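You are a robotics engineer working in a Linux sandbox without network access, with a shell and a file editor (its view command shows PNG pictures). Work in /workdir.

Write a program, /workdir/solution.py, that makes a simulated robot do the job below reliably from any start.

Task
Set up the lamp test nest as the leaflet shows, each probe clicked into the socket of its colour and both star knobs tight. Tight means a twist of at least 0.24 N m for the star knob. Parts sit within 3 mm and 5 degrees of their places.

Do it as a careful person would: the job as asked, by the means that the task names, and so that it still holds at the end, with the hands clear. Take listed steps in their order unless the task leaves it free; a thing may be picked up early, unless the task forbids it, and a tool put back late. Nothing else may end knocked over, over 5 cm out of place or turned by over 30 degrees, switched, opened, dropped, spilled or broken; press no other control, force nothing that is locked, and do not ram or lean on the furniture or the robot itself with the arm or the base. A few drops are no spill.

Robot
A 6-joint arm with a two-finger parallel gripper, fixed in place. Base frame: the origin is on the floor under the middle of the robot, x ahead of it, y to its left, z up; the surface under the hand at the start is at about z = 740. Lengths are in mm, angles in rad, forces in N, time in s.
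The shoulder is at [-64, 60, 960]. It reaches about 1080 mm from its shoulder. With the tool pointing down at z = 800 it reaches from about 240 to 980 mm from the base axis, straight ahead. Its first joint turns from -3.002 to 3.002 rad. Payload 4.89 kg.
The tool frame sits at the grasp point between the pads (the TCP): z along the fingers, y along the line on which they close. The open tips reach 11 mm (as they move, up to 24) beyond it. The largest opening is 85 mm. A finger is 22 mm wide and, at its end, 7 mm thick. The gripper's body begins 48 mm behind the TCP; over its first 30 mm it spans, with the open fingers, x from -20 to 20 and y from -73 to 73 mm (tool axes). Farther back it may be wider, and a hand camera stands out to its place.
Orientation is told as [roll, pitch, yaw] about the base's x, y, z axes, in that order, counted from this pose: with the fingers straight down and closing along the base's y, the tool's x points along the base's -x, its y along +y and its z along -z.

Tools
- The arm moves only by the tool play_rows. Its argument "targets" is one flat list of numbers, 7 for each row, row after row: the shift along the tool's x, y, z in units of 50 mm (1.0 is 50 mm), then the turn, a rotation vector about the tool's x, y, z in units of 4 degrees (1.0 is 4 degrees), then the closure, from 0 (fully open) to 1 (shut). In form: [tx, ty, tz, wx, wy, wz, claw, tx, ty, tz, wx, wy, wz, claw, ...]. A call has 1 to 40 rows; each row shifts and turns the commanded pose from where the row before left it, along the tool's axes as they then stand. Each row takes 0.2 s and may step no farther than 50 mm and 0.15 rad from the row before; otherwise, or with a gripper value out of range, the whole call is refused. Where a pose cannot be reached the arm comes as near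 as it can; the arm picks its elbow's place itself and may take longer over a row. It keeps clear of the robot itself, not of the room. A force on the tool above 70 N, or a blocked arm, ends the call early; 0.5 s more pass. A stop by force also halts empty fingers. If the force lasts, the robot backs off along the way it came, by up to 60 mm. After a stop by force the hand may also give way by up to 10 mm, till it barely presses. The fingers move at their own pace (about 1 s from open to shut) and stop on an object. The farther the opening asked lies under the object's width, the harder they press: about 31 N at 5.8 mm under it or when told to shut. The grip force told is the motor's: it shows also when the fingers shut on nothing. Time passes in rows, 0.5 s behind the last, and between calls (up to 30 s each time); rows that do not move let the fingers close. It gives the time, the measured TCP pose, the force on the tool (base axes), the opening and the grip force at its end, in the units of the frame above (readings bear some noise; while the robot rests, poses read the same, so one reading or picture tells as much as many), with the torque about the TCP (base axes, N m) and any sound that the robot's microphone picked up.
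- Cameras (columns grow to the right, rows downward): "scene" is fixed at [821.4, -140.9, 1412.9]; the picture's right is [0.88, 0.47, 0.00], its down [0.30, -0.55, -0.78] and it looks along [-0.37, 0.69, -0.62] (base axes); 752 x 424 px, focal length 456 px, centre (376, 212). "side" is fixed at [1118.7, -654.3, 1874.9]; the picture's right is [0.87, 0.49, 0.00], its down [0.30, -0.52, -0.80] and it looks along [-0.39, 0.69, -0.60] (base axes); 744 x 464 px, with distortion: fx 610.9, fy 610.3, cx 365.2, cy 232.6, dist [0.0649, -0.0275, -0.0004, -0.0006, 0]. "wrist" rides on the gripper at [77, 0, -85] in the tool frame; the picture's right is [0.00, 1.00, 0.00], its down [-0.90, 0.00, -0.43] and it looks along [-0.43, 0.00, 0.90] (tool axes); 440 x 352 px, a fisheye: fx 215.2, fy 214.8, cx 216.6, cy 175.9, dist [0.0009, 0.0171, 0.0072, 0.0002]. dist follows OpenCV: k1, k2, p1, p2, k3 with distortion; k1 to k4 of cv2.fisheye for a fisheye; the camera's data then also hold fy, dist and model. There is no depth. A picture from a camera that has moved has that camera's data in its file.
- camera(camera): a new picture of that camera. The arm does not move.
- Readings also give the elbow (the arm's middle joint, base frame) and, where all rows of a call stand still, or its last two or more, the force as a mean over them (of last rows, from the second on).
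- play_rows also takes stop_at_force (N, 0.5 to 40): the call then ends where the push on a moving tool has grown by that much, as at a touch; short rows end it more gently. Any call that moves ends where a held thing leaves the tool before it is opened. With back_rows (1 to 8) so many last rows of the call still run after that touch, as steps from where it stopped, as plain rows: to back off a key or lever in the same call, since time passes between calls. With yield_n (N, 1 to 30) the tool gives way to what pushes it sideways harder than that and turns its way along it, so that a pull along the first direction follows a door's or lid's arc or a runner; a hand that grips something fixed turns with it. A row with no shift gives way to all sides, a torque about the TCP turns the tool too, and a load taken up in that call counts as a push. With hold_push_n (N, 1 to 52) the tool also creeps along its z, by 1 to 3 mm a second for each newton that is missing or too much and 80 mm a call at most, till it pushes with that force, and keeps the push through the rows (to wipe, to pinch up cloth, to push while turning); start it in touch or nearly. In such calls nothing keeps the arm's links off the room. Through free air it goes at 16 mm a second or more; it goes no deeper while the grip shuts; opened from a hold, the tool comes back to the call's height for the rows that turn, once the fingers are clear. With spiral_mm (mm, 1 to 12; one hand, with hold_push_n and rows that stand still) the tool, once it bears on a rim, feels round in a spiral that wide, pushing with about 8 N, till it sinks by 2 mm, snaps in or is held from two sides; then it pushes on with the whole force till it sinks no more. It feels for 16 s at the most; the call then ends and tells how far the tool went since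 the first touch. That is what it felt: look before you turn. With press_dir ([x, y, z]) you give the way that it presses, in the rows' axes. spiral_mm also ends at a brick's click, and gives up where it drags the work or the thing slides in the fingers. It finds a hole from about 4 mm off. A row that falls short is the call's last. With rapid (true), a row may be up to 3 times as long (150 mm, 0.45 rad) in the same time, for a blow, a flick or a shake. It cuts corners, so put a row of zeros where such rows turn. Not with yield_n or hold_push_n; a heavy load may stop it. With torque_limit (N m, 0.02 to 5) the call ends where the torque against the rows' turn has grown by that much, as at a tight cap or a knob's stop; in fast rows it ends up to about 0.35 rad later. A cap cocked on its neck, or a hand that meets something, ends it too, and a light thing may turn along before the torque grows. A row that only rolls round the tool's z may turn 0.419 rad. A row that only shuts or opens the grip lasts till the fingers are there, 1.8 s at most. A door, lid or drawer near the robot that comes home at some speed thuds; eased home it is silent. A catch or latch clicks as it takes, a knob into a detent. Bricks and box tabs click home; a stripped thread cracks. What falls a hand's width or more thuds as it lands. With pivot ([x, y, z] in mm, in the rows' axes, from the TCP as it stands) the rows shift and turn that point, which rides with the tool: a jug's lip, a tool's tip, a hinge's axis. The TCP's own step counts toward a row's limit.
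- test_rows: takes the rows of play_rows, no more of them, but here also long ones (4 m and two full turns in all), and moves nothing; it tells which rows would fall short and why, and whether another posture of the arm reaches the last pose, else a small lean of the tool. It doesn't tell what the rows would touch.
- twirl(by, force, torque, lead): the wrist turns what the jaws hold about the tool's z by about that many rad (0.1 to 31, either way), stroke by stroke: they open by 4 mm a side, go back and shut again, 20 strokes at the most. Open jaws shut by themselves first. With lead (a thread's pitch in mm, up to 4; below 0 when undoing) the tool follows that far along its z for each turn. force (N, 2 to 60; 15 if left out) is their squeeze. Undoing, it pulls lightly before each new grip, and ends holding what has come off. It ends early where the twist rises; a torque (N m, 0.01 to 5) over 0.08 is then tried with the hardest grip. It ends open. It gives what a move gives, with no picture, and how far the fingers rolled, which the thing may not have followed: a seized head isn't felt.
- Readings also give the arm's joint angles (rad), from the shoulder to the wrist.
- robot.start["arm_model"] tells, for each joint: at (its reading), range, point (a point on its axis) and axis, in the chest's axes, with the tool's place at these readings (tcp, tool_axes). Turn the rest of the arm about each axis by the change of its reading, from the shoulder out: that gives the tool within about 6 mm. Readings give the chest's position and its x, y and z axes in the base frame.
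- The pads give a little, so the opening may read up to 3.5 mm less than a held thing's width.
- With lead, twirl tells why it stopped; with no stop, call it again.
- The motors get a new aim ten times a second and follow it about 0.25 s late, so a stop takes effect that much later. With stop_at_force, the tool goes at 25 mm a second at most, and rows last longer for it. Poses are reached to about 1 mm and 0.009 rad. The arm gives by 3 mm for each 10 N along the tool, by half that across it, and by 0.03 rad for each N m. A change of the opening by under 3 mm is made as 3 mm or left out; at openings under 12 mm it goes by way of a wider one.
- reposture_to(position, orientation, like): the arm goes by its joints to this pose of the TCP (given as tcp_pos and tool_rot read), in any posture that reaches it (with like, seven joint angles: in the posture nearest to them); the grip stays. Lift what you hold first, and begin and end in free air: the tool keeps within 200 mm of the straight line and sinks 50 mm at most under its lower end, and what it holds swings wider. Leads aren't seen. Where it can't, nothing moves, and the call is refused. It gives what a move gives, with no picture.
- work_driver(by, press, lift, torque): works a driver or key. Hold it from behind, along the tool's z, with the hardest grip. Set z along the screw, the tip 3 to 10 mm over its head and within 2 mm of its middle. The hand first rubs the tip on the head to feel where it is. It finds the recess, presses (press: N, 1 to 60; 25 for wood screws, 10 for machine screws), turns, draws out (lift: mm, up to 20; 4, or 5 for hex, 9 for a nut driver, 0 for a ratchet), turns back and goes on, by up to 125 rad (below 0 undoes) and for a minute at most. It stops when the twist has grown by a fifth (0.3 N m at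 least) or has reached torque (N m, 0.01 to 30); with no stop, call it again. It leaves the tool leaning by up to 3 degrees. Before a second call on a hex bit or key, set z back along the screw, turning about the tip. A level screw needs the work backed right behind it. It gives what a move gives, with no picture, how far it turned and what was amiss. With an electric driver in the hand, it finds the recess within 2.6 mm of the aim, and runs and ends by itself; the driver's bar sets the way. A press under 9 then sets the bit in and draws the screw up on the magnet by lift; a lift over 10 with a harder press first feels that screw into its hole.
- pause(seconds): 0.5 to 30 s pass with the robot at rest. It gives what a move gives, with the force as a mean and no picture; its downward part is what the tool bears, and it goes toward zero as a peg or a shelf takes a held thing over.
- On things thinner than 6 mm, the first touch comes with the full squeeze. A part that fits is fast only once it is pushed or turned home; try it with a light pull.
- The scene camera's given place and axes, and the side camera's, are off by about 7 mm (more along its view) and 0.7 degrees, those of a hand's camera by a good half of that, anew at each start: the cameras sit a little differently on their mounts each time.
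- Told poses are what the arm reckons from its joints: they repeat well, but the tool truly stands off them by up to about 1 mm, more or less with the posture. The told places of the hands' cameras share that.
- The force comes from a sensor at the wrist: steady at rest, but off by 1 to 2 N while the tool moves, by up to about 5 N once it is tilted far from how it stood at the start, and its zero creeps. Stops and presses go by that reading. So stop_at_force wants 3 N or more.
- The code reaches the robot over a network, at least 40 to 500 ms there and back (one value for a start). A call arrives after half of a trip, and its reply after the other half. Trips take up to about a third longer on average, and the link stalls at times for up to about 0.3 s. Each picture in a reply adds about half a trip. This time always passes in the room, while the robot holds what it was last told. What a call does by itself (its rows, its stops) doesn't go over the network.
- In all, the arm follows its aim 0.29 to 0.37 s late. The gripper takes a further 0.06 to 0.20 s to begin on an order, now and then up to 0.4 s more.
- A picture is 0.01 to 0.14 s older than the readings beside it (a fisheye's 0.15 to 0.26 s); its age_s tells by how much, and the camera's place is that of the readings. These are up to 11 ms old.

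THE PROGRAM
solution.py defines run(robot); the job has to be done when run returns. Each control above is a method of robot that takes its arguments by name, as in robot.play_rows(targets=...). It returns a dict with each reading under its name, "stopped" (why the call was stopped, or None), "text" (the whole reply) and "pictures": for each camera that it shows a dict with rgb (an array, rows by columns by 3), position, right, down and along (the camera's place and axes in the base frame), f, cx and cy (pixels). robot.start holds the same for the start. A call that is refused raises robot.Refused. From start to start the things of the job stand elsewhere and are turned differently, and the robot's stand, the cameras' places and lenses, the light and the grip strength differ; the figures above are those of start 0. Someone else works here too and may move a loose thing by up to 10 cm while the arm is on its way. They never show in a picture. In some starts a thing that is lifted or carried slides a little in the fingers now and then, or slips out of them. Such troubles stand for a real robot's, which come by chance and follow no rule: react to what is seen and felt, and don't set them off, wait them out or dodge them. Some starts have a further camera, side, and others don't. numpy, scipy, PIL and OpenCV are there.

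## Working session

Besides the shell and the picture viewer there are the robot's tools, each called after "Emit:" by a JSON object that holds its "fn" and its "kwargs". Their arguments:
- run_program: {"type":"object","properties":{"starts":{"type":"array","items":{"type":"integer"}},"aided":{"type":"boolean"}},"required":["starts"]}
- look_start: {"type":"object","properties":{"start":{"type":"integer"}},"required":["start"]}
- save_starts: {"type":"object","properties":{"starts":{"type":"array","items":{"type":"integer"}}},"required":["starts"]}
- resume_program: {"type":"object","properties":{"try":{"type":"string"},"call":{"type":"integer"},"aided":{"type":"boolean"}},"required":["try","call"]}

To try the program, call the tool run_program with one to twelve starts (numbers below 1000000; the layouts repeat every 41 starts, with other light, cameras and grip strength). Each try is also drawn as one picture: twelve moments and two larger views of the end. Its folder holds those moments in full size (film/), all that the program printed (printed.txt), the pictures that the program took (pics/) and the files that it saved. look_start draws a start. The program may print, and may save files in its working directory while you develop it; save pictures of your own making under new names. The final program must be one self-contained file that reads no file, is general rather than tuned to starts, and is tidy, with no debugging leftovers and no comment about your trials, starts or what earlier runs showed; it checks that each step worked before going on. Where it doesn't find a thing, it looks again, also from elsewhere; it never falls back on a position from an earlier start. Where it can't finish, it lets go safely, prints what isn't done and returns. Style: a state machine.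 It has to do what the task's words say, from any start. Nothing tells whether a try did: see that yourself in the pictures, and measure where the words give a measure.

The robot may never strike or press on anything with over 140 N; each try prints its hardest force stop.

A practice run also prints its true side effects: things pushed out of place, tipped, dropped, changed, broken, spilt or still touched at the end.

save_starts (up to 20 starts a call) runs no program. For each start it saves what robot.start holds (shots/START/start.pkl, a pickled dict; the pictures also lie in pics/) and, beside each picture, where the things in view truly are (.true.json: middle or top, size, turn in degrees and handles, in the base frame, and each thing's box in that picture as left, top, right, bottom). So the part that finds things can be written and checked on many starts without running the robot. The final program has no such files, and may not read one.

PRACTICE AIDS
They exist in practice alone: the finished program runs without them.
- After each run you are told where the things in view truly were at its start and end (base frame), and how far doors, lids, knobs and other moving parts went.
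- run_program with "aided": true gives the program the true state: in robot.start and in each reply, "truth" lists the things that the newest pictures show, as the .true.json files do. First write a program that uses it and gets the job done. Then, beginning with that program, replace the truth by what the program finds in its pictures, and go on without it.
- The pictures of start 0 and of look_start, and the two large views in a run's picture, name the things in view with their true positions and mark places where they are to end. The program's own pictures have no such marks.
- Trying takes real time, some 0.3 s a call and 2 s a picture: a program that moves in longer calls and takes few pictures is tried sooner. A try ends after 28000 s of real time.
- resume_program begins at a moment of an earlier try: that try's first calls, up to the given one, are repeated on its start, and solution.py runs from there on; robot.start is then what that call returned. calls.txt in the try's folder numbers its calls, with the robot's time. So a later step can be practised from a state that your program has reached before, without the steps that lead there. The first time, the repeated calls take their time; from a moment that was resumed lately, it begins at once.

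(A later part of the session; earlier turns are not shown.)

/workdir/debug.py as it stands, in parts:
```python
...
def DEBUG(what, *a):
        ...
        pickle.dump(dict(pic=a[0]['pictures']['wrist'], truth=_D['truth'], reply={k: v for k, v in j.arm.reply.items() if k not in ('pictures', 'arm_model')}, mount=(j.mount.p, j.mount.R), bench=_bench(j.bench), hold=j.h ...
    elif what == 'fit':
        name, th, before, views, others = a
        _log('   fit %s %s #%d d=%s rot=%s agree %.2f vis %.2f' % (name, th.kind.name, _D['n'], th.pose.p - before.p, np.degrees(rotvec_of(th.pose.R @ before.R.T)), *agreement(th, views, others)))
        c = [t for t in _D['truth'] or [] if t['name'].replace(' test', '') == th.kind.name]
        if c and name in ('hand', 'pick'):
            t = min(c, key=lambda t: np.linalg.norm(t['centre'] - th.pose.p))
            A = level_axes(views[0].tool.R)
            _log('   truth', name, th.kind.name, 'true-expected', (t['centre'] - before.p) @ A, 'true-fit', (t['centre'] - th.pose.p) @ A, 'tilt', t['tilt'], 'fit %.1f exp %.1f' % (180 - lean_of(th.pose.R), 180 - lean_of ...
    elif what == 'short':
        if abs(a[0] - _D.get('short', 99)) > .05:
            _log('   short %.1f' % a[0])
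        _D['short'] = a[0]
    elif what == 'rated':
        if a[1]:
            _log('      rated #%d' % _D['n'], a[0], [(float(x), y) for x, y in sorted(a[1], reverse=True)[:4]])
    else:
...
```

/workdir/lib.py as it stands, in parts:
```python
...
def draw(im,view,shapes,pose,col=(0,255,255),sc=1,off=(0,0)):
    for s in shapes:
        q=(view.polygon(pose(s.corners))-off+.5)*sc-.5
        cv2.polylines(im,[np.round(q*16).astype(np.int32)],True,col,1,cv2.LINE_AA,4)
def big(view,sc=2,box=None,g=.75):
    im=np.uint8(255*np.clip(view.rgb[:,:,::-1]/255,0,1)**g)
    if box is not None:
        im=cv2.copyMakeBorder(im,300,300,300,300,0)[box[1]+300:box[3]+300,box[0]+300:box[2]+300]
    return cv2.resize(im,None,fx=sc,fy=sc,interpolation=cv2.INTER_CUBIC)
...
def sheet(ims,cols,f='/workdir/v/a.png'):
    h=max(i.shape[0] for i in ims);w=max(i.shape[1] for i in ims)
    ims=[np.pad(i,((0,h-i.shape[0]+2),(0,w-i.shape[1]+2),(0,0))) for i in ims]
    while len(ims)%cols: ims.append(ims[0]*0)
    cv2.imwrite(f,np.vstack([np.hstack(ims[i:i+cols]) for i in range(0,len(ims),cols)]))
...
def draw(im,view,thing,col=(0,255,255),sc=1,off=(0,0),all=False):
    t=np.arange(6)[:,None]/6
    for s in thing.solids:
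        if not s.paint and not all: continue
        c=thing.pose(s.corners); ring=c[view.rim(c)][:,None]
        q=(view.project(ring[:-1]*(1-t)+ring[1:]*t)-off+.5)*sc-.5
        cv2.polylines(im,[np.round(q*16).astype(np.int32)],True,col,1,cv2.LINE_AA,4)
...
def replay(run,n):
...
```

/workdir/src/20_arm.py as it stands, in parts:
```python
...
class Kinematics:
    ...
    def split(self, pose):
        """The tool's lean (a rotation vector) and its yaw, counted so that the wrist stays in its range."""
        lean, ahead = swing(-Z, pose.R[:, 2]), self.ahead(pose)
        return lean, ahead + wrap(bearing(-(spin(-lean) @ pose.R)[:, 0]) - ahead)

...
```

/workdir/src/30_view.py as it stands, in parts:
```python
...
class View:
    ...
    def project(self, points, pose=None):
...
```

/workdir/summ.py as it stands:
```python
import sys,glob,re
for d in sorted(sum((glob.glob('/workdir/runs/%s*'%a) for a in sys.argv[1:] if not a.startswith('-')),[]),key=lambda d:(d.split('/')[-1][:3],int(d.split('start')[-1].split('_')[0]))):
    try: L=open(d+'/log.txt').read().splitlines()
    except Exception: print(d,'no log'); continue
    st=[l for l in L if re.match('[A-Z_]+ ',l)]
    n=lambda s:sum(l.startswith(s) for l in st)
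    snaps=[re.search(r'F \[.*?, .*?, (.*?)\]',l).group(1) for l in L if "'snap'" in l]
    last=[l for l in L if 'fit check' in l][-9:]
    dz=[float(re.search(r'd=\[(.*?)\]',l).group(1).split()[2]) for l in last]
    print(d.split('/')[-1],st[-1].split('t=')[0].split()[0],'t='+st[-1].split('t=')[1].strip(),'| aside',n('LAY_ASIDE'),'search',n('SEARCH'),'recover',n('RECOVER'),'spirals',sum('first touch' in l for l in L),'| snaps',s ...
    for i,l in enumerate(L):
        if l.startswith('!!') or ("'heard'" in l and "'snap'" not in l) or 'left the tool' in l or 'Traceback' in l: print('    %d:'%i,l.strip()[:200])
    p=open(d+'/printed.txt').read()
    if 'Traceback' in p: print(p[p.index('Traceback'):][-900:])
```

Emit:
{"fn": "run_program", "kwargs": {"starts": [1,7,8,19,24,27,36,2], "aided": true}}

```text
start 1: the program ran to its end; ended at 861 s after 276 calls; force stops 0; side effects: none; picture: runs/016_start1/film.png
truly, at the start (base frame, mm): rest post middle [209.0, 817.0, 759.0], turned -53.0 degrees; nest jaw middle [685.0, 265.0, 765.0], turned 156.0 degrees; rest post middle [462.0, 727.0, 759.0], turned 96.0 degrees; nest jaw middle [808.0, 432.0, 765.0], turned -15.0 degrees; blue test probe middle [306.0, 526.0, 747.0], turned -134.0 degrees; yellow test probe middle [330.0, 591.0, 752.0], turned 150.0 degrees; green test probe middle [309.0, 830.0, 747.0], turned -125.0 degrees; star knob middle [765.0, 282.0, 751.0], turned -44.0 degrees; star knob middle [642.0, 543.0, 751.0], turned -109.0 degrees; post rack middle [272.0, 746.0, 752.0], turned -45.0 degrees; probe rack middle [336.0, 682.0, 752.0], turned -45.0 degrees
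truly, at the end (base frame, mm): rest post middle [515.0, 441.0, 776.0], turned -24.0 degrees; nest jaw middle [410.0, 579.0, 781.0], turned -45.0 degrees; rest post middle [441.0, 515.0, 776.0], turned 142.0 degrees; nest jaw middle [580.0, 410.0, 781.0], turned 135.0 degrees; blue test probe middle [491.0, 539.0, 778.0], turned -134.0 degrees; yellow test probe middle [515.0, 515.0, 778.0], turned -136.0 degrees; green test probe middle [539.0, 491.0, 778.0], turned -145.0 degrees; star knob middle [594.0, 396.0, 779.0], turned -22.0 degrees; star knob middle [396.0, 594.0, 779.0], turned -72.0 degrees; probe rack middle [336.0, 682.0, 752.0], turned -45.0 degrees; leaflet middle [696.0, 728.0, 873.0], turned -37.0 degrees; post rack middle [272.0, 746.0, 752.0], turned -45.0 degrees

start 7: the program ran to its end; ended at 985 s after 301 calls; force stops 2, the hardest at 70 N; side effects: none; picture: runs/016_start7/film.png
truly, at the start (base frame, mm): rest post middle [606.0, 738.0, 759.0], turned 128.0 degrees; nest jaw middle [870.0, 278.0, 765.0], turned 36.0 degrees; rest post middle [281.0, 615.0, 750.0], turned -19.0 degrees; nest jaw middle [1005.0, 257.0, 765.0], turned 131.0 degrees; blue test probe middle [558.0, 771.0, 747.0], turned 55.0 degrees; yellow test probe middle [541.0, 811.0, 747.0], turned -63.0 degrees; green test probe middle [484.0, 508.0, 747.0], turned 59.0 degrees; star knob middle [816.0, 480.0, 751.0], turned -79.0 degrees; star knob middle [624.0, 362.0, 751.0], turned 74.0 degrees
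truly, at the end (base frame, mm): rest post middle [583.0, 515.0, 776.0], turned -112.0 degrees; nest jaw middle [551.0, 580.0, 781.0], turned -45.0 degrees; rest post middle [656.0, 441.0, 776.0], turned -158.0 degrees; nest jaw middle [721.0, 410.0, 781.0], turned 136.0 degrees; blue test probe middle [632.0, 539.0, 778.0], turned -137.0 degrees; yellow test probe middle [656.0, 515.0, 778.0], turned -162.0 degrees; green test probe middle [680.0, 491.0, 778.0], turned 49.0 degrees; star knob middle [735.0, 396.0, 779.0], turned -73.0 degrees; star knob middle [537.0, 594.0, 779.0], turned 110.0 degrees; probe rack middle [477.0, 683.0, 752.0], turned -45.0 degrees; leaflet middle [903.0, 613.0, 873.0], turned -40.0 degrees; post rack middle [327.0, 674.0, 752.0], turned -36.0 degrees
Setback in pick: the fingers closed to 0.0 mm, not on the green probe
The green probe is not where it was.

start 8: the program ran to its end; ended at 842 s after 283 calls; force stops 0; side effects: none; picture: runs/016_start8/film.png
truly, at the start (base frame, mm): rest post middle [385.0, 367.0, 759.0], turned -39.0 degrees; nest jaw middle [643.0, 126.0, 765.0], turned 60.0 degrees; rest post middle [315.0, 439.0, 759.0], turned -137.0 degrees; nest jaw middle [782.0, -44.0, 765.0], turned -49.0 degrees; blue test probe middle [422.0, 532.0, 750.0], turned 143.0 degrees; yellow test probe middle [562.0, 485.0, 747.0], turned -104.0 degrees; green test probe middle [419.0, 605.0, 747.0], turned 59.0 degrees; star knob middle [494.0, 190.0, 751.0], turned -101.0 degrees; star knob middle [796.0, 305.0, 751.0], turned -3.0 degrees
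truly, at the end (base frame, mm): rest post middle [512.0, 373.0, 776.0], turned -7.0 degrees; nest jaw middle [481.0, 438.0, 781.0], turned -45.0 degrees; rest post middle [586.0, 300.0, 776.0], turned -123.0 degrees; nest jaw middle [651.0, 269.0, 781.0], turned 135.0 degrees; blue test probe middle [561.0, 397.0, 778.0], turned -158.0 degrees; yellow test probe middle [585.0, 373.0, 778.0], turned -174.0 degrees; green test probe middle [610.0, 349.0, 779.0], turned -132.0 degrees; star knob middle [467.0, 453.0, 779.0], turned -80.0 degrees; star knob middle [665.0, 255.0, 779.0], turned 14.0 degrees; probe rack middle [471.0, 561.0, 752.0], turned -26.0 degrees; leaflet middle [769.0, 562.0, 873.0], turned -47.0 degrees; post rack middle [343.0, 605.0, 752.0], turned -45.0 degrees

start 19: the program ran to its end; ended at 1017 s after 370 calls; force stops 0; side effects: none; picture: runs/016_start19/film.png
truly, at the start (base frame, mm): rest post middle [483.0, 715.0, 759.0], turned 8.0 degrees; nest jaw middle [668.0, 302.0, 765.0], turned -122.0 degrees; rest post middle [274.0, 621.0, 759.0], turned -18.0 degrees; nest jaw middle [771.0, 357.0, 765.0], turned -98.0 degrees; blue test probe middle [401.0, 471.0, 747.0], turned 127.0 degrees; yellow test probe middle [448.0, 744.0, 747.0], turned 90.0 degrees; green test probe middle [300.0, 542.0, 757.0], turned 88.0 degrees; star knob middle [575.0, 130.0, 751.0], turned -133.0 degrees; star knob middle [404.0, 324.0, 751.0], turned 40.0 degrees; probe rack middle [309.0, 576.0, 752.0], turned -40.0 degrees; post rack middle [308.0, 711.0, 752.0], turned -45.0 degrees
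truly, at the end (base frame, mm): rest post middle [477.0, 479.0, 776.0], turned -138.0 degrees; nest jaw middle [445.0, 545.0, 781.0], turned -45.0 degrees; rest post middle [550.0, 406.0, 776.0], turned 12.0 degrees; nest jaw middle [616.0, 375.0, 781.0], turned 135.0 degrees; blue test probe middle [526.0, 504.0, 778.0], turned -161.0 degrees; yellow test probe middle [550.0, 479.0, 778.0], turned -139.0 degrees; green test probe middle [574.0, 455.0, 778.0], turned -145.0 degrees; star knob middle [629.0, 361.0, 779.0], turned -126.0 degrees; star knob middle [431.0, 559.0, 779.0], turned 79.0 degrees; probe rack middle [309.0, 576.0, 752.0], turned -40.0 degrees; leaflet middle [714.0, 705.0, 873.0], turned -46.0 degrees; post rack middle [308.0, 711.0, 752.0], turned -45.0 degrees
Setback in bring: the arm was stopped on its way: stopped in row 10: the held thing left the tool; the commanded pose is now the measured one
The nest jaw has not found its seat.
Setback in bring: the arm was stopped on its way: stopped in row 5: the held thing left the tool; the commanded pose is now the measured one

start 24: the program ran to its end; ended at 293 s after 114 calls; force stops 0; side effects: none; picture: runs/016_start24/film.png
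truly, at the start (base frame, mm): rest post middle [495.0, 620.0, 759.0], turned -9.0 degrees; nest jaw middle [753.0, 35.0, 765.0], turned 87.0 degrees; rest post middle [593.0, 453.0, 750.0], turned -29.0 degrees; nest jaw middle [812.0, 215.0, 765.0], turned -28.0 degrees; blue test probe middle [416.0, 691.0, 747.0], turned 75.0 degrees; yellow test probe middle [327.0, 654.0, 747.0], turned -50.0 degrees; green test probe middle [456.0, 506.0, 747.0], turned 164.0 degrees; star knob middle [712.0, 233.0, 751.0], turned 107.0 degrees; star knob middle [643.0, 92.0, 751.0], turned 47.0 degrees
truly, at the end (base frame, mm): rest post middle [495.0, 620.0, 759.0], turned -9.0 degrees; nest jaw middle [753.0, 35.0, 765.0], turned 87.0 degrees; rest post middle [593.0, 453.0, 750.0], turned -29.0 degrees; nest jaw middle [812.0, 215.0, 765.0], turned -28.0 degrees; blue test probe middle [561.0, 398.0, 778.0], turned -138.0 degrees; yellow test probe middle [585.0, 374.0, 778.0], turned -165.0 degrees; green test probe middle [456.0, 506.0, 747.0], turned 164.0 degrees; star knob middle [712.0, 233.0, 751.0], turned 107.0 degrees; star knob middle [643.0, 92.0, 751.0], turned 47.0 degrees; probe rack middle [406.0, 541.0, 752.0], turned -45.0 degrees; post rack middle [343.0, 605.0, 752.0], turned -45.0 degrees; leaflet middle [771.0, 572.0, 873.0], turned -45.0 degrees
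Setback in plan: there is no way to take the green probe
Setback in plan: there is no way to take the green probe
Setback in plan: there is no way to take the green probe
Setback in plan: there is no way to take the green probe
Setback in plan: there is no way to take the green probe
Setback in plan: there is no way to take the green probe
Not done: the yellow probe at +0 mm along the plate
Not done: the blue probe at -34 mm along the plate
Not done: the green probe at +34 mm along the plate
Not done: the rest post at -52 mm along the plate
Not done: the rest post at +52 mm along the plate
Not done: the nest jaw at -120 mm along the plate
Not done: the nest jaw at +120 mm along the plate
Not done: the star knob at -140 mm along the plate
Not done: the star knob at +140 mm along the plate

start 27: the program ran to its end; ended at 986 s after 314 calls; force stops 0; side effects: none; picture: runs/016_start27/film.png
truly, at the start (base frame, mm): rest post middle [595.0, 740.0, 750.0], turned 133.0 degrees; nest jaw middle [603.0, 444.0, 765.0], turned 121.0 degrees; rest post middle [506.0, 565.0, 759.0], turned -89.0 degrees; nest jaw middle [749.0, 283.0, 765.0], turned 123.0 degrees; blue test probe middle [305.0, 796.0, 747.0], turned 174.0 degrees; yellow test probe middle [540.0, 826.0, 747.0], turned 58.0 degrees; green test probe middle [455.0, 743.0, 750.0], turned 153.0 degrees; star knob middle [766.0, 574.0, 751.0], turned 150.0 degrees; star knob middle [800.0, 402.0, 751.0], turned -106.0 degrees; probe rack middle [457.0, 710.0, 752.0], turned -60.0 degrees
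truly, at the end (base frame, mm): rest post middle [656.0, 512.0, 776.0], turned 64.0 degrees; nest jaw middle [552.0, 651.0, 781.0], turned -45.0 degrees; rest post middle [583.0, 585.0, 776.0], turned -44.0 degrees; nest jaw middle [721.0, 480.0, 781.0], turned 134.0 degrees; blue test probe middle [632.0, 609.0, 778.0], turned -134.0 degrees; yellow test probe middle [656.0, 585.0, 778.0], turned -137.0 degrees; green test probe middle [680.0, 561.0, 778.0], turned -147.0 degrees; star knob middle [537.0, 665.0, 779.0], turned -135.0 degrees; star knob middle [735.0, 467.0, 779.0], turned -93.0 degrees; leaflet middle [818.0, 814.0, 873.0], turned -48.0 degrees; probe rack middle [457.0, 710.0, 752.0], turned -60.0 degrees; post rack middle [414.0, 817.0, 752.0], turned -45.0 degrees

start 36: the program ran to its end; ended at 956 s after 305 calls; force stops 0; side effects: none; picture: runs/016_start36/film.png
truly, at the start (base frame, mm): rest post middle [401.0, 458.0, 750.0], turned 136.0 degrees; nest jaw middle [761.0, 354.0, 765.0], turned 118.0 degrees; rest post middle [350.0, 466.0, 759.0], turned 74.0 degrees; nest jaw middle [671.0, 222.0, 765.0], turned -174.0 degrees; blue test probe middle [475.0, 637.0, 747.0], turned 0.0 degrees; yellow test probe middle [235.0, 809.0, 747.0], turned -168.0 degrees; green test probe middle [434.0, 686.0, 747.0], turned 148.0 degrees; star knob middle [837.0, 515.0, 751.0], turned -88.0 degrees; star knob middle [592.0, 521.0, 751.0], turned -75.0 degrees
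truly, at the end (base frame, mm): rest post middle [515.0, 442.0, 776.0], turned 145.0 degrees; nest jaw middle [410.0, 580.0, 781.0], turned -45.0 degrees; rest post middle [441.0, 515.0, 776.0], turned 120.0 degrees; nest jaw middle [579.0, 411.0, 781.0], turned 135.0 degrees; blue test probe middle [491.0, 539.0, 778.0], turned -144.0 degrees; yellow test probe middle [515.0, 515.0, 778.0], turned -161.0 degrees; green test probe middle [539.0, 491.0, 778.0], turned -148.0 degrees; star knob middle [396.0, 594.0, 779.0], turned 11.0 degrees; star knob middle [594.0, 396.0, 779.0], turned -54.0 degrees; probe rack middle [336.0, 682.0, 752.0], turned -45.0 degrees; leaflet middle [634.0, 754.0, 873.0], turned -32.0 degrees; post rack middle [272.0, 746.0, 752.0], turned -45.0 degrees
The star knob is not where it was.

start 2: the program ran to its end; ended at 1066 s after 343 calls; force stops 1, the hardest at 70 N; side effects: none; picture: runs/016_start2/film.png
truly, at the start (base frame, mm): rest post middle [592.0, 661.0, 759.0], turned -131.0 degrees; nest jaw middle [521.0, 343.0, 765.0], turned -62.0 degrees; rest post middle [546.0, 601.0, 759.0], turned 76.0 degrees; nest jaw middle [674.0, 83.0, 765.0], turned 175.0 degrees; blue test probe middle [342.0, 569.0, 747.0], turned -110.0 degrees; yellow test probe middle [412.0, 757.0, 747.0], turned -159.0 degrees; green test probe middle [323.0, 607.0, 747.0], turned 141.0 degrees; star knob middle [824.0, 364.0, 751.0], turned 156.0 degrees; star knob middle [1028.0, 213.0, 751.0], turned -162.0 degrees
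truly, at the end (base frame, mm): rest post middle [656.0, 371.0, 776.0], turned -115.0 degrees; nest jaw middle [551.0, 509.0, 781.0], turned -45.0 degrees; rest post middle [583.0, 444.0, 776.0], turned 1.0 degrees; nest jaw middle [721.0, 340.0, 781.0], turned 135.0 degrees; blue test probe middle [632.0, 468.0, 778.0], turned -160.0 degrees; yellow test probe middle [656.0, 444.0, 778.0], turned -160.0 degrees; green test probe middle [680.0, 420.0, 778.0], turned 42.0 degrees; star knob middle [537.0, 523.0, 779.0], turned 179.0 degrees; star knob middle [735.0, 326.0, 779.0], turned -156.0 degrees; probe rack middle [477.0, 612.0, 752.0], turned -45.0 degrees; leaflet middle [810.0, 670.0, 873.0], turned -36.0 degrees; post rack middle [413.0, 675.0, 752.0], turned -45.0 degrees
Setback in push_in: the green probe does not stand in its socket
Setback in bring: the arm was stopped on its way: stopped in row 6: the held thing left the tool; the commanded pose is now the measured one
```

```bash
cd /workdir; python3 summ.py 016 | grep -v "Not done"; grep -h "truth hand" runs/016_*/log.txt | sed 's/   truth hand //; s/true-expected/te/; s/true-fit/tf/' | sort -s -k2,2 | cut -c1-130
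```

```text
016_start1 FINISH t=858 cpu=29 wall=678 | aside 2 search 0 recover 0 spirals 2 | snaps ['11.9', '33.1', '31.2'] | dz [-1.0, -1.0, -0.6, -0.7, -0.7, -0.7, 0.3, 0.7, 0.9]
016_start2 FINISH t=1062 cpu=34 wall=790 | aside 3 search 0 recover 2 spirals 5 | snaps ['21.6', '19.7', '3.2'] | dz [-2.4, -2.7, -1.7, -2.2, -2.0, -1.9, -2.2, -0.5, -0.3]
    146: !! Setback in push_in: the green probe does not stand in its socket
    253: r 549.0 [659.7, 178.0, 869.5] F [0.4, -0.3, 0.1] M [0.04, 0.05, -0.01] o 0.0 3.0 stopped in row 6: the held thing left the tool; the commanded pose is  {}
    254: !! Setback in bring: the arm was stopped on its way: stopped in row 6: the held thing left the tool; the commanded pose is now the measured one
016_start7 FINISH t=981 cpu=32 wall=748 | aside 2 search 0 recover 1 spirals 4 | snaps ['2.1', '31.0', '1.8'] | dz [-1.4, -1.2, -0.7, -1.3, -1.1, -0.5, -0.5, -0.0, 0.3]
    127: !! Setback in pick: the fingers closed to 0.0 mm, not on the green probe
    133: !! The green probe is not where it was.
016_start8 FINISH t=839 cpu=30 wall=655 | aside 2 search 0 recover 0 spirals 3 | snaps ['30.0', '31.4', '12.7'] | dz [-1.7, -0.9, -0.1, -0.6, -0.7, 0.1, 0.3, 0.9, 0.8]
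016_start19 FINISH t=1014 cpu=42 wall=774 | aside 4 search 1 recover 2 spirals 4 | snaps ['30.8', '13.2', '30.8'] | dz [-0.9, -0.5, -0.7, -1.0, -0.7, -0.2, -0.0, 0.5, 0.5]
    181: r 353.0 [476.1, 482.6, 869.2] F [-0.6, -0.9, 0.0] M [0.14, -0.06, 0.0] o 0.0 21.3 stopped in row 10: the held thing left the tool; the commanded pose is {}
    182: !! Setback in bring: the arm was stopped on its way: stopped in row 10: the held thing left the tool; the commanded pose is now the measured one
    269: !! The nest jaw has not found its seat.
    286: r 563.5 [758.6, 327.8, 870.9] F [0.3, -0.8, 0.5] M [0.11, 0.02, 0.0] o 11.6 0.8 stopped in row 5: the held thing left the tool; the commanded pose is  {}
    287: !! Setback in bring: the arm was stopped on its way: stopped in row 5: the held thing left the tool; the commanded pose is now the measured one
016_start24 FINISH t=289 cpu=38 wall=250 | aside 0 search 0 recover 6 spirals 1 | snaps ['22.8', '31.0'] | dz []
    141: !! Setback in plan: there is no way to take the green probe
    151: !! Setback in plan: there is no way to take the green probe
    162: !! Setback in plan: there is no way to take the green probe
    171: !! Setback in plan: there is no way to take the green probe
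    181: !! Setback in plan: there is no way to take the green probe
    189: !! Setback in plan: there is no way to take the green probe
016_start27 FINISH t=982 cpu=36 wall=738 | aside 4 search 0 recover 0 spirals 5 | snaps ['22.9', '18.4', '10.9'] | dz [-0.6, -0.9, -0.2, -1.1, -0.8, 0.1, -0.0, 0.0, 0.4]
    138: r 222.7 [631.5, 610.0, 835.6] F [0.6, -0.7, -0.2] M [0.09, 0.09, -0.01] o 7.7 0.0 stopped in row 4: the held thing left the tool; the commanded pose is  {}
016_start36 FINISH t=952 cpu=33 wall=723 | aside 3 search 0 recover 0 spirals 3 | snaps ['30.9', '31.4', '32.1'] | dz [-1.3, -0.9, -0.6, -0.9, -0.7, -0.2, -0.3, 0.6, 0.8]
    258: !! The star knob is not where it was.
nest jaw te [-1.6  0.5  0.5] tf [-2.3  0.1  0.7] tilt 0 fit 1.5 exp 0.3 yaw -45.0 fit -44.9
nest jaw te [-0.7 -0.3 -0.5] tf [-1.1 -0.8  0.1] tilt 0 fit 0.9 exp 0.3 yaw 135.0 fit 135.2
nest jaw te [-0.5 -0.  -0. ] tf [-1.2 -0.3  0.9] tilt 0 fit 1.7 exp 0.1 yaw -45.0 fit -45.3
nest jaw te [-1.2 -0.3  1.5] tf [-1.3 -0.3  0.7] tilt 7 fit 8.8 exp 7.1 yaw -44.0 fit -44.4
nest jaw te [-0.4 -0.4 -1.4] tf [-1.1 -0.7  0.3] tilt 2 fit 0.6 exp 0.2 yaw 135.0 fit 135.1
nest jaw te [ 0.5 -0.1 -1.3] tf [-0.2 -0.5  0.2] tilt 0 fit 0.4 exp 0.1 yaw -45.0 fit -44.8
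nest jaw te [-0.9 -0.1 -0.7] tf [-1.5 -0.6  0.7] tilt 0 fit 0.7 exp 0.2 yaw 136.0 fit 135.6
nest jaw te [-0.  -0.1 -0.1] tf [-0.4 -0.1  0.9] tilt 0 fit 1.5 exp 0.2 yaw -44.0 fit -44.4
nest jaw te [-1.2  0.7  0.1] tf [-1.8  0.5  0.9] tilt 0 fit 1.6 exp 0.2 yaw 135.0 fit 134.8
nest jaw te [-0.7  0.   0.3] tf [-0.9 -0.6  0.8] tilt 0 fit 1.4 exp 0.3 yaw -45.0 fit -45.0
nest jaw te [-0.7  0.2  0.8] tf [-1.  -0.1  1.1] tilt 0 fit 0.5 exp 0.2 yaw 135.0 fit 134.6
nest jaw te [-0.1 -0.2 -1.3] tf [-0.6 -0.5 -0.7] tilt 0 fit 1.7 exp 0.2 yaw -45.0 fit -44.9
nest jaw te [-0.9  0.  -1.3] tf [-1.1 -0.3 -1.3] tilt 0 fit 0.2 exp 0.4 yaw 135.0 fit 134.7
nest jaw te [-0.2  0.1 -0.7] tf [-0.5 -0.2 -0.2] tilt 0 fit 1.5 exp 0.2 yaw -45.0 fit -44.8
nest jaw te [-0.1  0.  -1.2] tf [-1.1 -0.1 -0.3] tilt 0 fit 1.5 exp 0.3 yaw 135.0 fit 135.1
star knob te [0.1 0.4 0.1] tf [ 0.1  0.1 -0. ] tilt 0 fit 0.6 exp 0.4 yaw -64.0 fit 45.0
star knob te [-0.5  0.9 -0.6] tf [-0.5  0.6 -0.4] tilt 0 fit 0.4 exp 0.1 yaw -13.0 fit 29.7
star knob te [-0.1 -0.2  0.3] tf [-0.2 -0.4 -0.4] tilt 1 fit 0.8 exp 0.3 yaw 86.0 fit 45.1
star knob te [-0.5 -0.3  0.3] tf [-0.6 -0.5  0.2] tilt 1 fit 0.4 exp 0.2 yaw -118.0 fit 14.9
star knob te [-0.8 -0.2 -0.4] tf [-0.8 -0.6 -0.1] tilt 0 fit 0.6 exp 0.3 yaw -173.0 fit 30.1
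star knob te [-0.3 -0.5 -1.1] tf [-0.3 -1.1 -1.1] tilt 0 fit 0.9 exp 0.3 yaw -150.0 fit 14.8
star knob te [-0.7 -1.  -0.4] tf [-0.7 -1.3 -0.7] tilt 0 fit 0.5 exp 0.1 yaw -127.0 fit 45.0
star knob te [ 0.  -0.8  0.3] tf [-0.  -1.1 -0.4] tilt 0 fit 1.1 exp 0.3 yaw -75.0 fit 30.1
star knob te [-0.4  0.3 -0.2] tf [-0.4 -0.1 -0.3] tilt 0 fit 0.3 exp 0.1 yaw -46.0 fit 30.1
star knob te [-0.   0.6  0.7] tf [-0.1  0.1  0.2] tilt 0 fit 0.6 exp 0.3 yaw 19.0 fit 44.9
star knob te [-0.5 -1.1 -1.2] tf [-0.6 -1.4 -1.2] tilt 0 fit 0.6 exp 0.3 yaw 119.0 fit 44.9
star knob te [-1.5 -1.  -1.8] tf [-1.5 -1.3 -1.7] tilt 0 fit 0.5 exp 0.3 yaw -64.0 fit 14.9
star knob te [-0.5 -0.4 -0.8] tf [-0.5 -0.6 -1.1] tilt 0 fit 0.6 exp 0.2 yaw -72.0 fit 30.0
star knob te [-0.6 -0.3 -0.6] tf [-0.6 -0.7 -1.2] tilt 0 fit 0.4 exp 0.1 yaw 11.0 fit 15.3
rest post te [ 0.5 -0.1  0.6] tf [ 0.4 -0.4  0.1] tilt 1 fit 1.1 exp 0.1 yaw 141.0 fit 44.8
rest post te [0.  0.5 0.2] tf [ 0.   0.2 -0. ] tilt 0 fit 0.6 exp 0.2 yaw -24.0 fit 29.7
rest post te [-0.3 -0.3  1.1] tf [-0.3 -0.6  1. ] tilt 1 fit 0.9 exp 0.3 yaw 12.0 fit 29.9
rest post te [2.  0.6 0.3] tf [2.  0.6 0.3] tilt 6 fit 9.0 exp 0.2 yaw -137.0 fit 30.0
rest post te [-0.4 -0.2 -0.9] tf [-0.5 -0.6  0.2] tilt 0 fit 0.1 exp 0.3 yaw 1.0 fit 30.1
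rest post te [ 0.9 -0.1 -0.6] tf [ 0.8 -0.6 -0.2] tilt 1 fit 1.1 exp 0.3 yaw -116.0 fit 15.0
rest post te [ 0.5 -1.   0. ] tf [ 0.4 -1.3  0.5] tilt 1 fit 0.6 exp 0.3 yaw -44.0 fit 44.8
rest post te [-0.2 -0.8  0.2] tf [-0.2 -0.9 -0.2] tilt 1 fit 5.3 exp 0.3 yaw 64.0 fit 30.0
rest post te [0.  0.1 1.5] tf [-0.  -0.3  1.4] tilt 1 fit 1.0 exp 0.2 yaw 119.0 fit 45.1
rest post te [0.4 0.3 3.2] tf [ 0.3 -0.1  2.9] tilt 1 fit 2.3 exp 0.2 yaw 147.0 fit -0.2
rest post te [-0.8 -0.5 -0.9] tf [-0.7 -0.8 -1.2] tilt 1 fit 0.7 exp 0.1 yaw -112.0 fit 30.0
rest post te [-0.  -0.1  0.2] tf [-0.  -0.1 -0.6] tilt 2 fit 5.4 exp 0.2 yaw -158.0 fit 29.7
rest post te [-0.8 -0.4 -0.8] tf [-0.8 -0.6 -0.7] tilt 1 fit 1.2 exp 0.1 yaw -9.0 fit 30.2
rest post te [ 0.6 -0.5 -0.5] tf [ 0.5 -0.7 -0.8] tilt 0 fit 0.9 exp 0.2 yaw -123.0 fit 15.1
yellow probe te [0.1 1.3 0.1] tf [-0.1  0.7 -0.2] tilt 0 fit 1.5 exp 0.2 yaw -140.0 fit 29.9
blue probe te [-0.   0.2 -0. ] tf [-0.1 -0.4 -0.4] tilt 0 fit 0.3 exp 0.1 yaw -134.0 fit 45.2
green probe te [-0.1  0.  -0.5] tf [-0.2  0.1 -0.5] tilt 1 fit 0.5 exp 0.2 yaw -147.0 fit 45.0
yellow probe te [ 4.3 -0.1 -0.7] tf [ 4.2 -0.5 -1.5] tilt 3 fit 0.9 exp 0.3 yaw -139.0 fit 30.0
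blue probe te [-0.1  0.4  0.3] tf [-0.1  0.2 -0.1] tilt 0 fit 0.7 exp 0.1 yaw -161.0 fit 30.1
green probe te [ 1.6 -0.  -2.1] tf [ 1.5 -0.2 -0.7] tilt 2 fit 0.4 exp 0.0 yaw -145.0 fit 44.9
yellow probe te [ 0.8 -0.4 -1. ] tf [ 0.8 -1.  -1.7] tilt 0 fit 2.0 exp 0.3 yaw -161.0 fit 29.8
blue probe te [ 1.3 -0.2 -1.5] tf [ 1.2 -0.9 -1.5] tilt 1 fit 0.6 exp 0.2 yaw -161.0 fit 29.8
green probe te [ 0.9 -0.1 -0.9] tf [ 0.8 -0.8 -1.3] tilt 1 fit 1.8 exp 0.4 yaw -133.0 fit 45.2
green probe te [ 0.8 -0.4 -1.2] tf [ 0.7 -0.6 -1.7] tilt 1 fit 1.5 exp 0.2 yaw 30.0 fit 45.0
yellow probe te [0.  0.3 0.5] tf [-0.   0.4 -0. ] tilt 0 fit 1.1 exp 0.1 yaw -165.0 fit 14.9
blue probe te [-0.1  0.3  0. ] tf [-0.1  0.  -0.7] tilt 1 fit 0.4 exp 0.3 yaw -143.0 fit 29.7
yellow probe te [ 1.2 -0.8 -0.1] tf [ 1.1 -1.5 -0.6] tilt 1 fit 1.2 exp 0.2 yaw -137.0 fit 30.0
blue probe te [ 0.2 -1.   0.4] tf [ 0.1 -1.1 -0.3] tilt 2 fit 1.1 exp 0.3 yaw -137.0 fit 45.1
green probe te [ 0.3 -0.9 -0.6] tf [ 0.2 -1.3 -0.6] tilt 0 fit 1.2 exp 0.3 yaw -148.0 fit 45.0
yellow probe te [-0.   0.2  1. ] tf [-0.  -0.2  0.4] tilt 1 fit 0.8 exp 0.1 yaw -161.0 fit 30.1
blue probe te [ 0.3 -0.2 -0.1] tf [ 0.3 -0.2 -0.2] tilt 1 fit 0.1 exp 0.3 yaw -146.0 fit 45.0
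green probe te [ 0.2  0.4 -0.6] tf [ 0.1 -0.3 -0.7] tilt 1 fit 0.2 exp 0.1 yaw -149.0 fit 30.1
yellow probe te [ 0.9 -0.2 -2.3] tf [ 0.8 -0.9 -2.9] tilt 1 fit 1.3 exp 0.1 yaw -161.0 fit 30.2
blue probe te [ 0.2 -1.  -1.9] tf [ 0.1 -1.6 -2.2] tilt 1 fit 0.7 exp 0.3 yaw -138.0 fit 30.1
green probe te [ 0.5 -0.9 -1.7] tf [ 0.4 -1.  -1.6] tilt 1 fit 0.3 exp 0.1 yaw 47.0 fit 44.8
yellow probe te [-0.  -0.8 -1.3] tf [-0.1 -1.6 -1.3] tilt 2 fit 0.9 exp 0.2 yaw -177.0 fit 15.0
blue probe te [-0.4 -0.4 -0.8] tf [-0.5 -1.1 -0.4] tilt 1 fit 0.5 exp 0.0 yaw -160.0 fit 30.1
green probe te [-0.5 -0.6 -1.7] tf [-0.7 -1.1 -1.2] tilt 1 fit 1.8 exp 0.2 yaw -132.0 fit 45.0
```

```bash
cd /workdir; for s in 7 2 1; do echo == $s; grep -v rated runs/016_start$s/log.txt | awk '/^DRIVE_HOME.*probe/,/^CHOOSE/' | cut -c1-170 | head -48; done; sed -n 128,160p runs/016_start2/log.txt | cut -c1-230
```

```text
== 7
DRIVE_HOME yellow probe t=149 cpu=17 wall=132 
     r 150.8 [640.7, 507.5, 800.9] F [-5.0, -11.1, 11.4] M [-0.16, -0.11, -0.15] o 13.5 41.5  {}
PUSH_IN yellow probe t=158 cpu=17 wall=138 
     r 165.9 [655.6, 516.0, 822.5] F [-0.6, -0.2, 0.4] M [0.04, -0.06, -0.01] o 7.3 0.2 stopped in row 11: the force on the tool changed by as much as was ask {}
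   touch 3.5
     r 167.7 [655.8, 516.1, 822.0] F [-1.7, -0.7, 14.9] M [-0.02, -0.04, -0.01] o 7.3 0.1  {}
     r 169.2 [655.0, 515.4, 817.7] F [0.0, 0.0, 2.1] M [0.01, -0.02, -0.02] o 7.3 0.0 stopped in row 5: the force on the tool passed its limit at 70 N (the  {'heard': 'sn
   touch -1.2
CHOOSE yellow probe t=174 cpu=17 wall=148 
DRIVE_HOME blue probe t=255 cpu=19 wall=206 
     r 256.7 [616.0, 531.3, 801.4] F [-2.9, -2.4, 11.9] M [0.12, -0.14, -0.04] o 13.5 41.4  {}
PUSH_IN blue probe t=263 cpu=19 wall=212 
     r 270.7 [632.1, 539.9, 823.2] F [-0.2, 0.0, 1.0] M [0.03, -0.03, 0.0] o 7.3 0.1 stopped in row 11: the force on the tool changed by as much as was ask {}
   touch 4.2
     r 272.6 [632.3, 540.0, 822.8] F [-2.1, -1.6, 16.8] M [0.05, 0.0, -0.01] o 7.3 0.1  {}
     r 274.5 [632.0, 539.9, 821.9] F [-1.2, -1.3, 23.3] M [-0.01, 0.07, 0.02] o 7.3 0.2  {}
     r 276.3 [631.7, 539.3, 817.3] F [-2.2, -2.7, 31.0] M [0.13, 0.12, -0.01] o 7.5 1.5  {'heard': 'snap'}
     r 278.0 [631.0, 538.6, 817.8] F [2.2, 0.4, 3.4] M [0.05, -0.06, -0.02] o 7.3 0.0  {}
   touch -1.2
CHOOSE blue probe t=281 cpu=19 wall=224 
DRIVE_HOME green probe t=354 cpu=22 wall=277 
     r 355.9 [667.8, 479.8, 801.9] F [-2.9, -1.6, 11.9] M [0.06, -0.02, -0.03] o 14.0 42.6  {}
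PUSH_IN green probe t=363 cpu=22 wall=283 
     r 369.8 [679.2, 492.3, 822.7] F [0.3, 0.2, 1.4] M [-0.05, 0.0, 0.0] o 8.8 0.2 stopped in row 11: the force on the tool changed by as much as was ask {}
   touch 3.8
     r 372.3 [679.7, 492.2, 821.7] F [-0.9, -0.9, 14.6] M [0.06, -0.02, -0.02] o 8.1 0.1  {}
     r 373.8 [679.6, 491.9, 817.9] F [-0.1, -1.2, 1.8] M [-0.01, 0.01, -0.02] o 7.5 0.1 stopped in row 5: the force on the tool passed its limit at 70 N (the  {'heard': '
   touch -1.2
CHOOSE green probe t=378 cpu=22 wall=294 
== 2
DRIVE_HOME yellow probe t=139 cpu=20 wall=135 
     r 141.1 [639.3, 434.4, 800.7] F [-0.4, -0.8, 12.6] M [-0.05, 0.3, 0.07] o 13.6 30.4  {}
PUSH_IN yellow probe t=148 cpu=20 wall=140 
     r 155.3 [655.9, 444.5, 822.4] F [0.7, -0.3, 0.9] M [0.05, 0.1, 0.0] o 7.2 0.1 stopped in row 11: the force on the tool changed by as much as was ask {}
   touch 3.9
     r 157.2 [657.2, 445.4, 821.4] F [0.2, -0.1, 15.4] M [0.07, 0.11, 0.01] o 7.2 0.1  {}
     r 159.0 [656.5, 444.7, 816.7] F [-0.9, -0.7, 21.6] M [0.03, 0.12, 0.0] o 7.2 0.0  {'heard': 'snap'}
     r 160.5 [656.3, 444.7, 817.0] F [1.5, -0.4, 4.2] M [0.06, 0.04, 0.01] o 7.2 0.1  {}
   touch -1.5
CHOOSE yellow probe t=164 cpu=20 wall=150 
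DRIVE_HOME blue probe t=196 cpu=21 wall=174 
     r 198.2 [613.0, 457.3, 798.0] F [1.4, -0.6, 12.1] M [-0.04, 0.32, 0.13] o 13.6 31.2  {}
PUSH_IN blue probe t=205 cpu=21 wall=180 
     r 212.9 [632.3, 468.9, 822.6] F [0.6, -0.3, 0.8] M [0.05, 0.06, 0.0] o 7.6 0.1 stopped in row 12: the force on the tool changed by as much as was ask {}
   touch 4.0
     r 214.7 [632.6, 469.0, 821.3] F [-0.5, 0.4, 15.4] M [0.02, 0.08, 0.0] o 7.6 0.2  {}
     r 216.6 [632.5, 469.3, 816.9] F [-1.5, 0.4, 19.7] M [0.03, 0.06, -0.01] o 7.6 0.1  {'heard': 'snap'}
   touch -1.5
CHOOSE blue probe t=221 cpu=21 wall=190 
DRIVE_HOME green probe t=271 cpu=23 wall=228 
     r 272.9 [668.8, 409.6, 803.0] F [2.9, -5.4, 10.8] M [-0.2, 0.2, 0.01] o 13.6 30.9  {}
PUSH_IN green probe t=280 cpu=23 wall=235 
!! Setback in push_in: the green probe does not stand in its socket
RECOVER green probe t=287 cpu=23 wall=238 
CHOOSE green probe t=289 cpu=23 wall=240 
DRIVE_HOME green probe t=379 cpu=26 wall=308 
     r 380.6 [668.8, 409.0, 801.0] F [2.8, -2.6, 10.1] M [-0.08, 0.2, 0.08] o 14.0 31.1  {}
   short 4.5
PUSH_IN green probe t=387 cpu=26 wall=314 
     r 394.2 [679.2, 421.1, 823.2] F [0.5, -0.1, 1.4] M [0.0, 0.02, 0.0] o 7.2 0.2 stopped in row 10: the force on the tool changed by as much as was ask {}
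   touch 4.7
     r 396.0 [680.1, 421.1, 822.6] F [-0.4, -1.4, 15.6] M [-0.07, 0.0, 0.0] o 7.2 0.3  {}
     r 397.9 [679.7, 420.7, 821.4] F [-0.8, -0.3, 23.0] M [-0.03, -0.04, 0.02] o 7.6 0.7  {}
     r 400.0 [678.7, 419.9, 817.1] F [0.0, -0.2, 3.2] M [-0.01, 0.06, -0.02] o 7.2 0.1 stopped in row 5: the force on the tool passed its limit at 70 N (the  {'heard': 's
   touch -1.3
CHOOSE green probe t=405 cpu=26 wall=325 
== 1
DRIVE_HOME yellow probe t=138 cpu=20 wall=135 
     r 140.0 [500.8, 505.5, 795.7] F [2.4, -1.8, 11.9] M [0.16, -0.17, 0.03] o 13.5 34.0  {'heard': 'snap'}
   short 0.5
CHOOSE yellow probe t=146 cpu=20 wall=141 
DRIVE_HOME blue probe t=178 cpu=21 wall=166 
     r 179.6 [476.9, 524.4, 791.4] F [-1.0, -1.8, 12.0] M [0.32, -0.24, 0.02] o 14.0 34.2  {}
   short 5.7
PUSH_IN blue probe t=186 cpu=21 wall=171 
     r 192.9 [491.7, 538.8, 821.8] F [0.0, 0.4, 0.5] M [-0.05, -0.01, 0.01] o 7.3 0.0 stopped in row 10: the force on the tool changed by as much as was ask {}
   touch 4.3
     r 194.7 [491.7, 538.8, 821.3] F [0.0, 0.0, 15.8] M [-0.03, 0.02, 0.0] o 7.3 0.1  {}
     r 196.4 [491.6, 538.7, 820.7] F [-1.1, -0.8, 23.6] M [-0.09, 0.08, 0.0] o 7.3 0.1  {}
     r 198.1 [491.4, 538.4, 816.6] F [-1.9, -2.2, 33.1] M [-0.08, 0.12, 0.0] o 7.6 1.0  {'heard': 'snap'}
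     r 199.4 [490.9, 537.6, 817.1] F [2.3, 1.6, 4.5] M [-0.02, -0.03, -0.01] o 7.3 0.1  {}
   touch -0.4
CHOOSE blue probe t=202 cpu=21 wall=182 
DRIVE_HOME green probe t=268 cpu=23 wall=232 
     r 269.3 [526.7, 477.0, 799.4] F [-0.8, -1.3, 10.9] M [0.29, -0.11, 0.06] o 13.5 33.9  {}
   short 5.7
PUSH_IN green probe t=276 cpu=23 wall=238 
     r 282.0 [539.0, 490.1, 822.2] F [0.7, 0.2, 0.9] M [0.04, 0.07, 0.0] o 7.3 0.0 stopped in row 10: the force on the tool changed by as much as was ask {}
   touch 4.8
     r 283.7 [539.9, 490.7, 821.7] F [-0.4, -0.4, 15.0] M [-0.02, 0.14, 0.01] o 7.3 0.4  {}
     r 285.5 [539.5, 491.1, 820.7] F [-0.6, 0.0, 22.3] M [-0.03, 0.07, 0.01] o 7.3 0.5  {}
     r 287.2 [539.1, 490.6, 816.4] F [-1.9, -1.0, 31.2] M [-0.04, 0.11, 0.0] o 7.6 0.8  {'heard': 'snap'}
     r 288.5 [538.4, 490.4, 816.9] F [2.5, 2.2, 4.9] M [0.01, 0.03, 0.01] o 7.3 0.1  {}
   touch -0.5
CHOOSE green probe t=291 cpu=23 wall=249 
   touch -1.5
CHOOSE blue probe t=221 cpu=21 wall=190 
INSPECT green probe t=221 cpu=21 wall=190 
      rated #25 green probe [(0.74, -0.0), (0.51, -0.0)]
PLAN green probe t=227 cpu=21 wall=194 
PICK green probe t=227 cpu=23 wall=195 at [323.3 607.3 747.6] tilt 90 | grasp c2.3 lean 55 o28 w14 | put c1.4 lean 35 o23 bring
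   fit pick green probe #26 d=[ 0.8 -1.1 -0. ] rot=[-0.  -0.   0.6] agree 0.71 vis 0.91
   truth pick green probe true-expected [-0.  -0.4 -0.6] true-fit [-1.3 -0.  -0.6] tilt 90 fit 90.0 exp 90.0 yaw 141.0 fit -23.5
BRING green probe t=242 cpu=23 wall=203 
   fit hand green probe #27 d=[-0.5  0.6  0.4] rot=[ 1.2 -1.1  0. ] agree 0.74 vis 0.74
   truth hand green probe true-expected [ 0.9 -0.1 -0.9] true-fit [ 0.8 -0.8 -1.3] tilt 1 fit 1.8 exp 0.4 yaw -133.0 fit 45.2
   fit plate plate #27 d=[0.1 0.5 0.2] rot=[-0.1  0.   0. ] agree 0.91 vis 0.73
     r 253.6 [668.4, 408.5, 807.0] F [1.6, -0.2, 1.8] M [-0.1, 0.29, 0.09] o 14.0 30.5 stopped in row 8: the force on the tool changed by as much as was aske {}
   short 10.9
     r 271.0 [668.9, 409.6, 803.0] F [2.7, -5.6, 11.0] M [-0.22, 0.18, 0.01] o 13.6 31.0  {'the tool went since the first touch': [0.4, 1.1, -3.5]}
   short 7.1
DRIVE_HOME green probe t=271 cpu=23 wall=228 
     r 272.9 [668.8, 409.6, 803.0] F [2.9, -5.4, 10.8] M [-0.2, 0.2, 0.01] o 13.6 30.9  {}
PUSH_IN green probe t=280 cpu=23 wall=235 
!! Setback in push_in: the green probe does not stand in its socket
RECOVER green probe t=287 cpu=23 wall=238 
CHOOSE green probe t=289 cpu=23 wall=240 
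INSPECT green probe t=289 cpu=23 wall=240 
      rated #29 green probe [(0.76, -0.55), (0.26, -0.0), (-0.05, -0.0)]
PLAN green probe t=294 cpu=23 wall=245 
PICK green probe t=294 cpu=25 wall=246 at [668.  408.9 769. ] tilt 123 | grasp c2.6 lean 12 o28 w14 | put c0.3 lean 21 o28 lay_aside
   fit pick green probe #30 d=[ 0.1 -1.5 -0. ] rot=[ 0.  -0.  -0.5] agree 0.83 vis 0.79
   truth pick green probe true-expected [0.6 0.6 0. ] true-fit [-0.4 -0.5  0.1] tilt 119 fit 123.3 exp 123.3 yaw 75.0 fit 42.9
LAY_ASIDE green probe t=314 cpu=25 wall=257 
     r 325.2 [309.4, 495.1, 766.6] F [0.7, 0.0, 1.0] M [-0.06, 0.17, 0.02] o 13.6 31.0 stopped in row 10: the force on the tool changed by as much as was ask {}
INSPECT green probe t=330 cpu=25 wall=268 
      rated #32 green probe [(0.77, -0.0), (0.5, -0.0), (-0.07, 1.0)]
PLAN green probe t=337 cpu=25 wall=273 
```

```bash
cd /workdir; cat > h4.py <<'E'
from lib import *
import sys,re
# usage: run:n[:name]
ims=[]
for a in sys.argv[1:]:
    run,n,*name=a.split(':'); v,b,h=replay(run,int(n))
    if name:
        t=h if name[0]=='hand' else min([t for t in b.loose+b.seated if name[0] in t.kind.name],key=lambda t:np.linalg.norm(v.project(t.pose.p)[0]-[216,140]))
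        c=v.project(t.pose.p)[0].astype(int); half=int(name[1]) if len(name)>1 else 70; bx=[c[0]-half,c[1]-half,c[0]+half,c[1]+half]; sc=210/half
        im=big(v,sc,bx); ims.append(im.copy())
        for o in b.loose+b.seated+([h] if h else []): draw(im,v,o,(0,255,255),sc,bx[:2],True)
    else:
        im=big(v,1.45)
        for o in b.loose+([h] if h else []): draw(im,v,o,(0,255,255),1.45,(0,0),True)
    ims.append(im)
sheet(ims,2 if len(ims)<=4 or not name else 4)
E
sed -n 133,145p runs/016_start24/log.txt; n=$(grep -m1 -A3 "^INSPECT green" runs/016_start24/log.txt | grep -m1 -o "#[0-9]*" | tr -d '#'); python3 h4.py 016_start24:$n:green 016_start24:$((n+2)):green
```

```text
     r 207.5 [560.4, 396.6, 816.6] F [-1.4, -1.6, 31.0] M [0.05, -0.01, 0.0] o 8.1 1.7  {'heard': 'snap'}
     r 209.2 [559.8, 395.7, 817.1] F [2.9, 0.8, 5.6] M [0.05, -0.09, -0.02] o 7.6 0.1  {}
   touch -0.6
CHOOSE blue probe t=213 cpu=25 wall=190 
INSPECT green probe t=213 cpu=25 wall=190 
      rated #22 probe rack [(0.76, 1.0), (0.76, 1.0)]
      rated #22 rest post [(0.45, 0.0)]
      rated #22 green probe [(0.76, -0.0), (0.71, -0.01), (0.5, 0.05), (0.5, -0.0)]
PLAN green probe t=218 cpu=25 wall=195 
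!! Setback in plan: there is no way to take the green probe
RECOVER green probe t=218 cpu=27 wall=196 
CHOOSE green probe t=222 cpu=27 wall=198 
INSPECT green probe t=222 cpu=27 wall=198 
```

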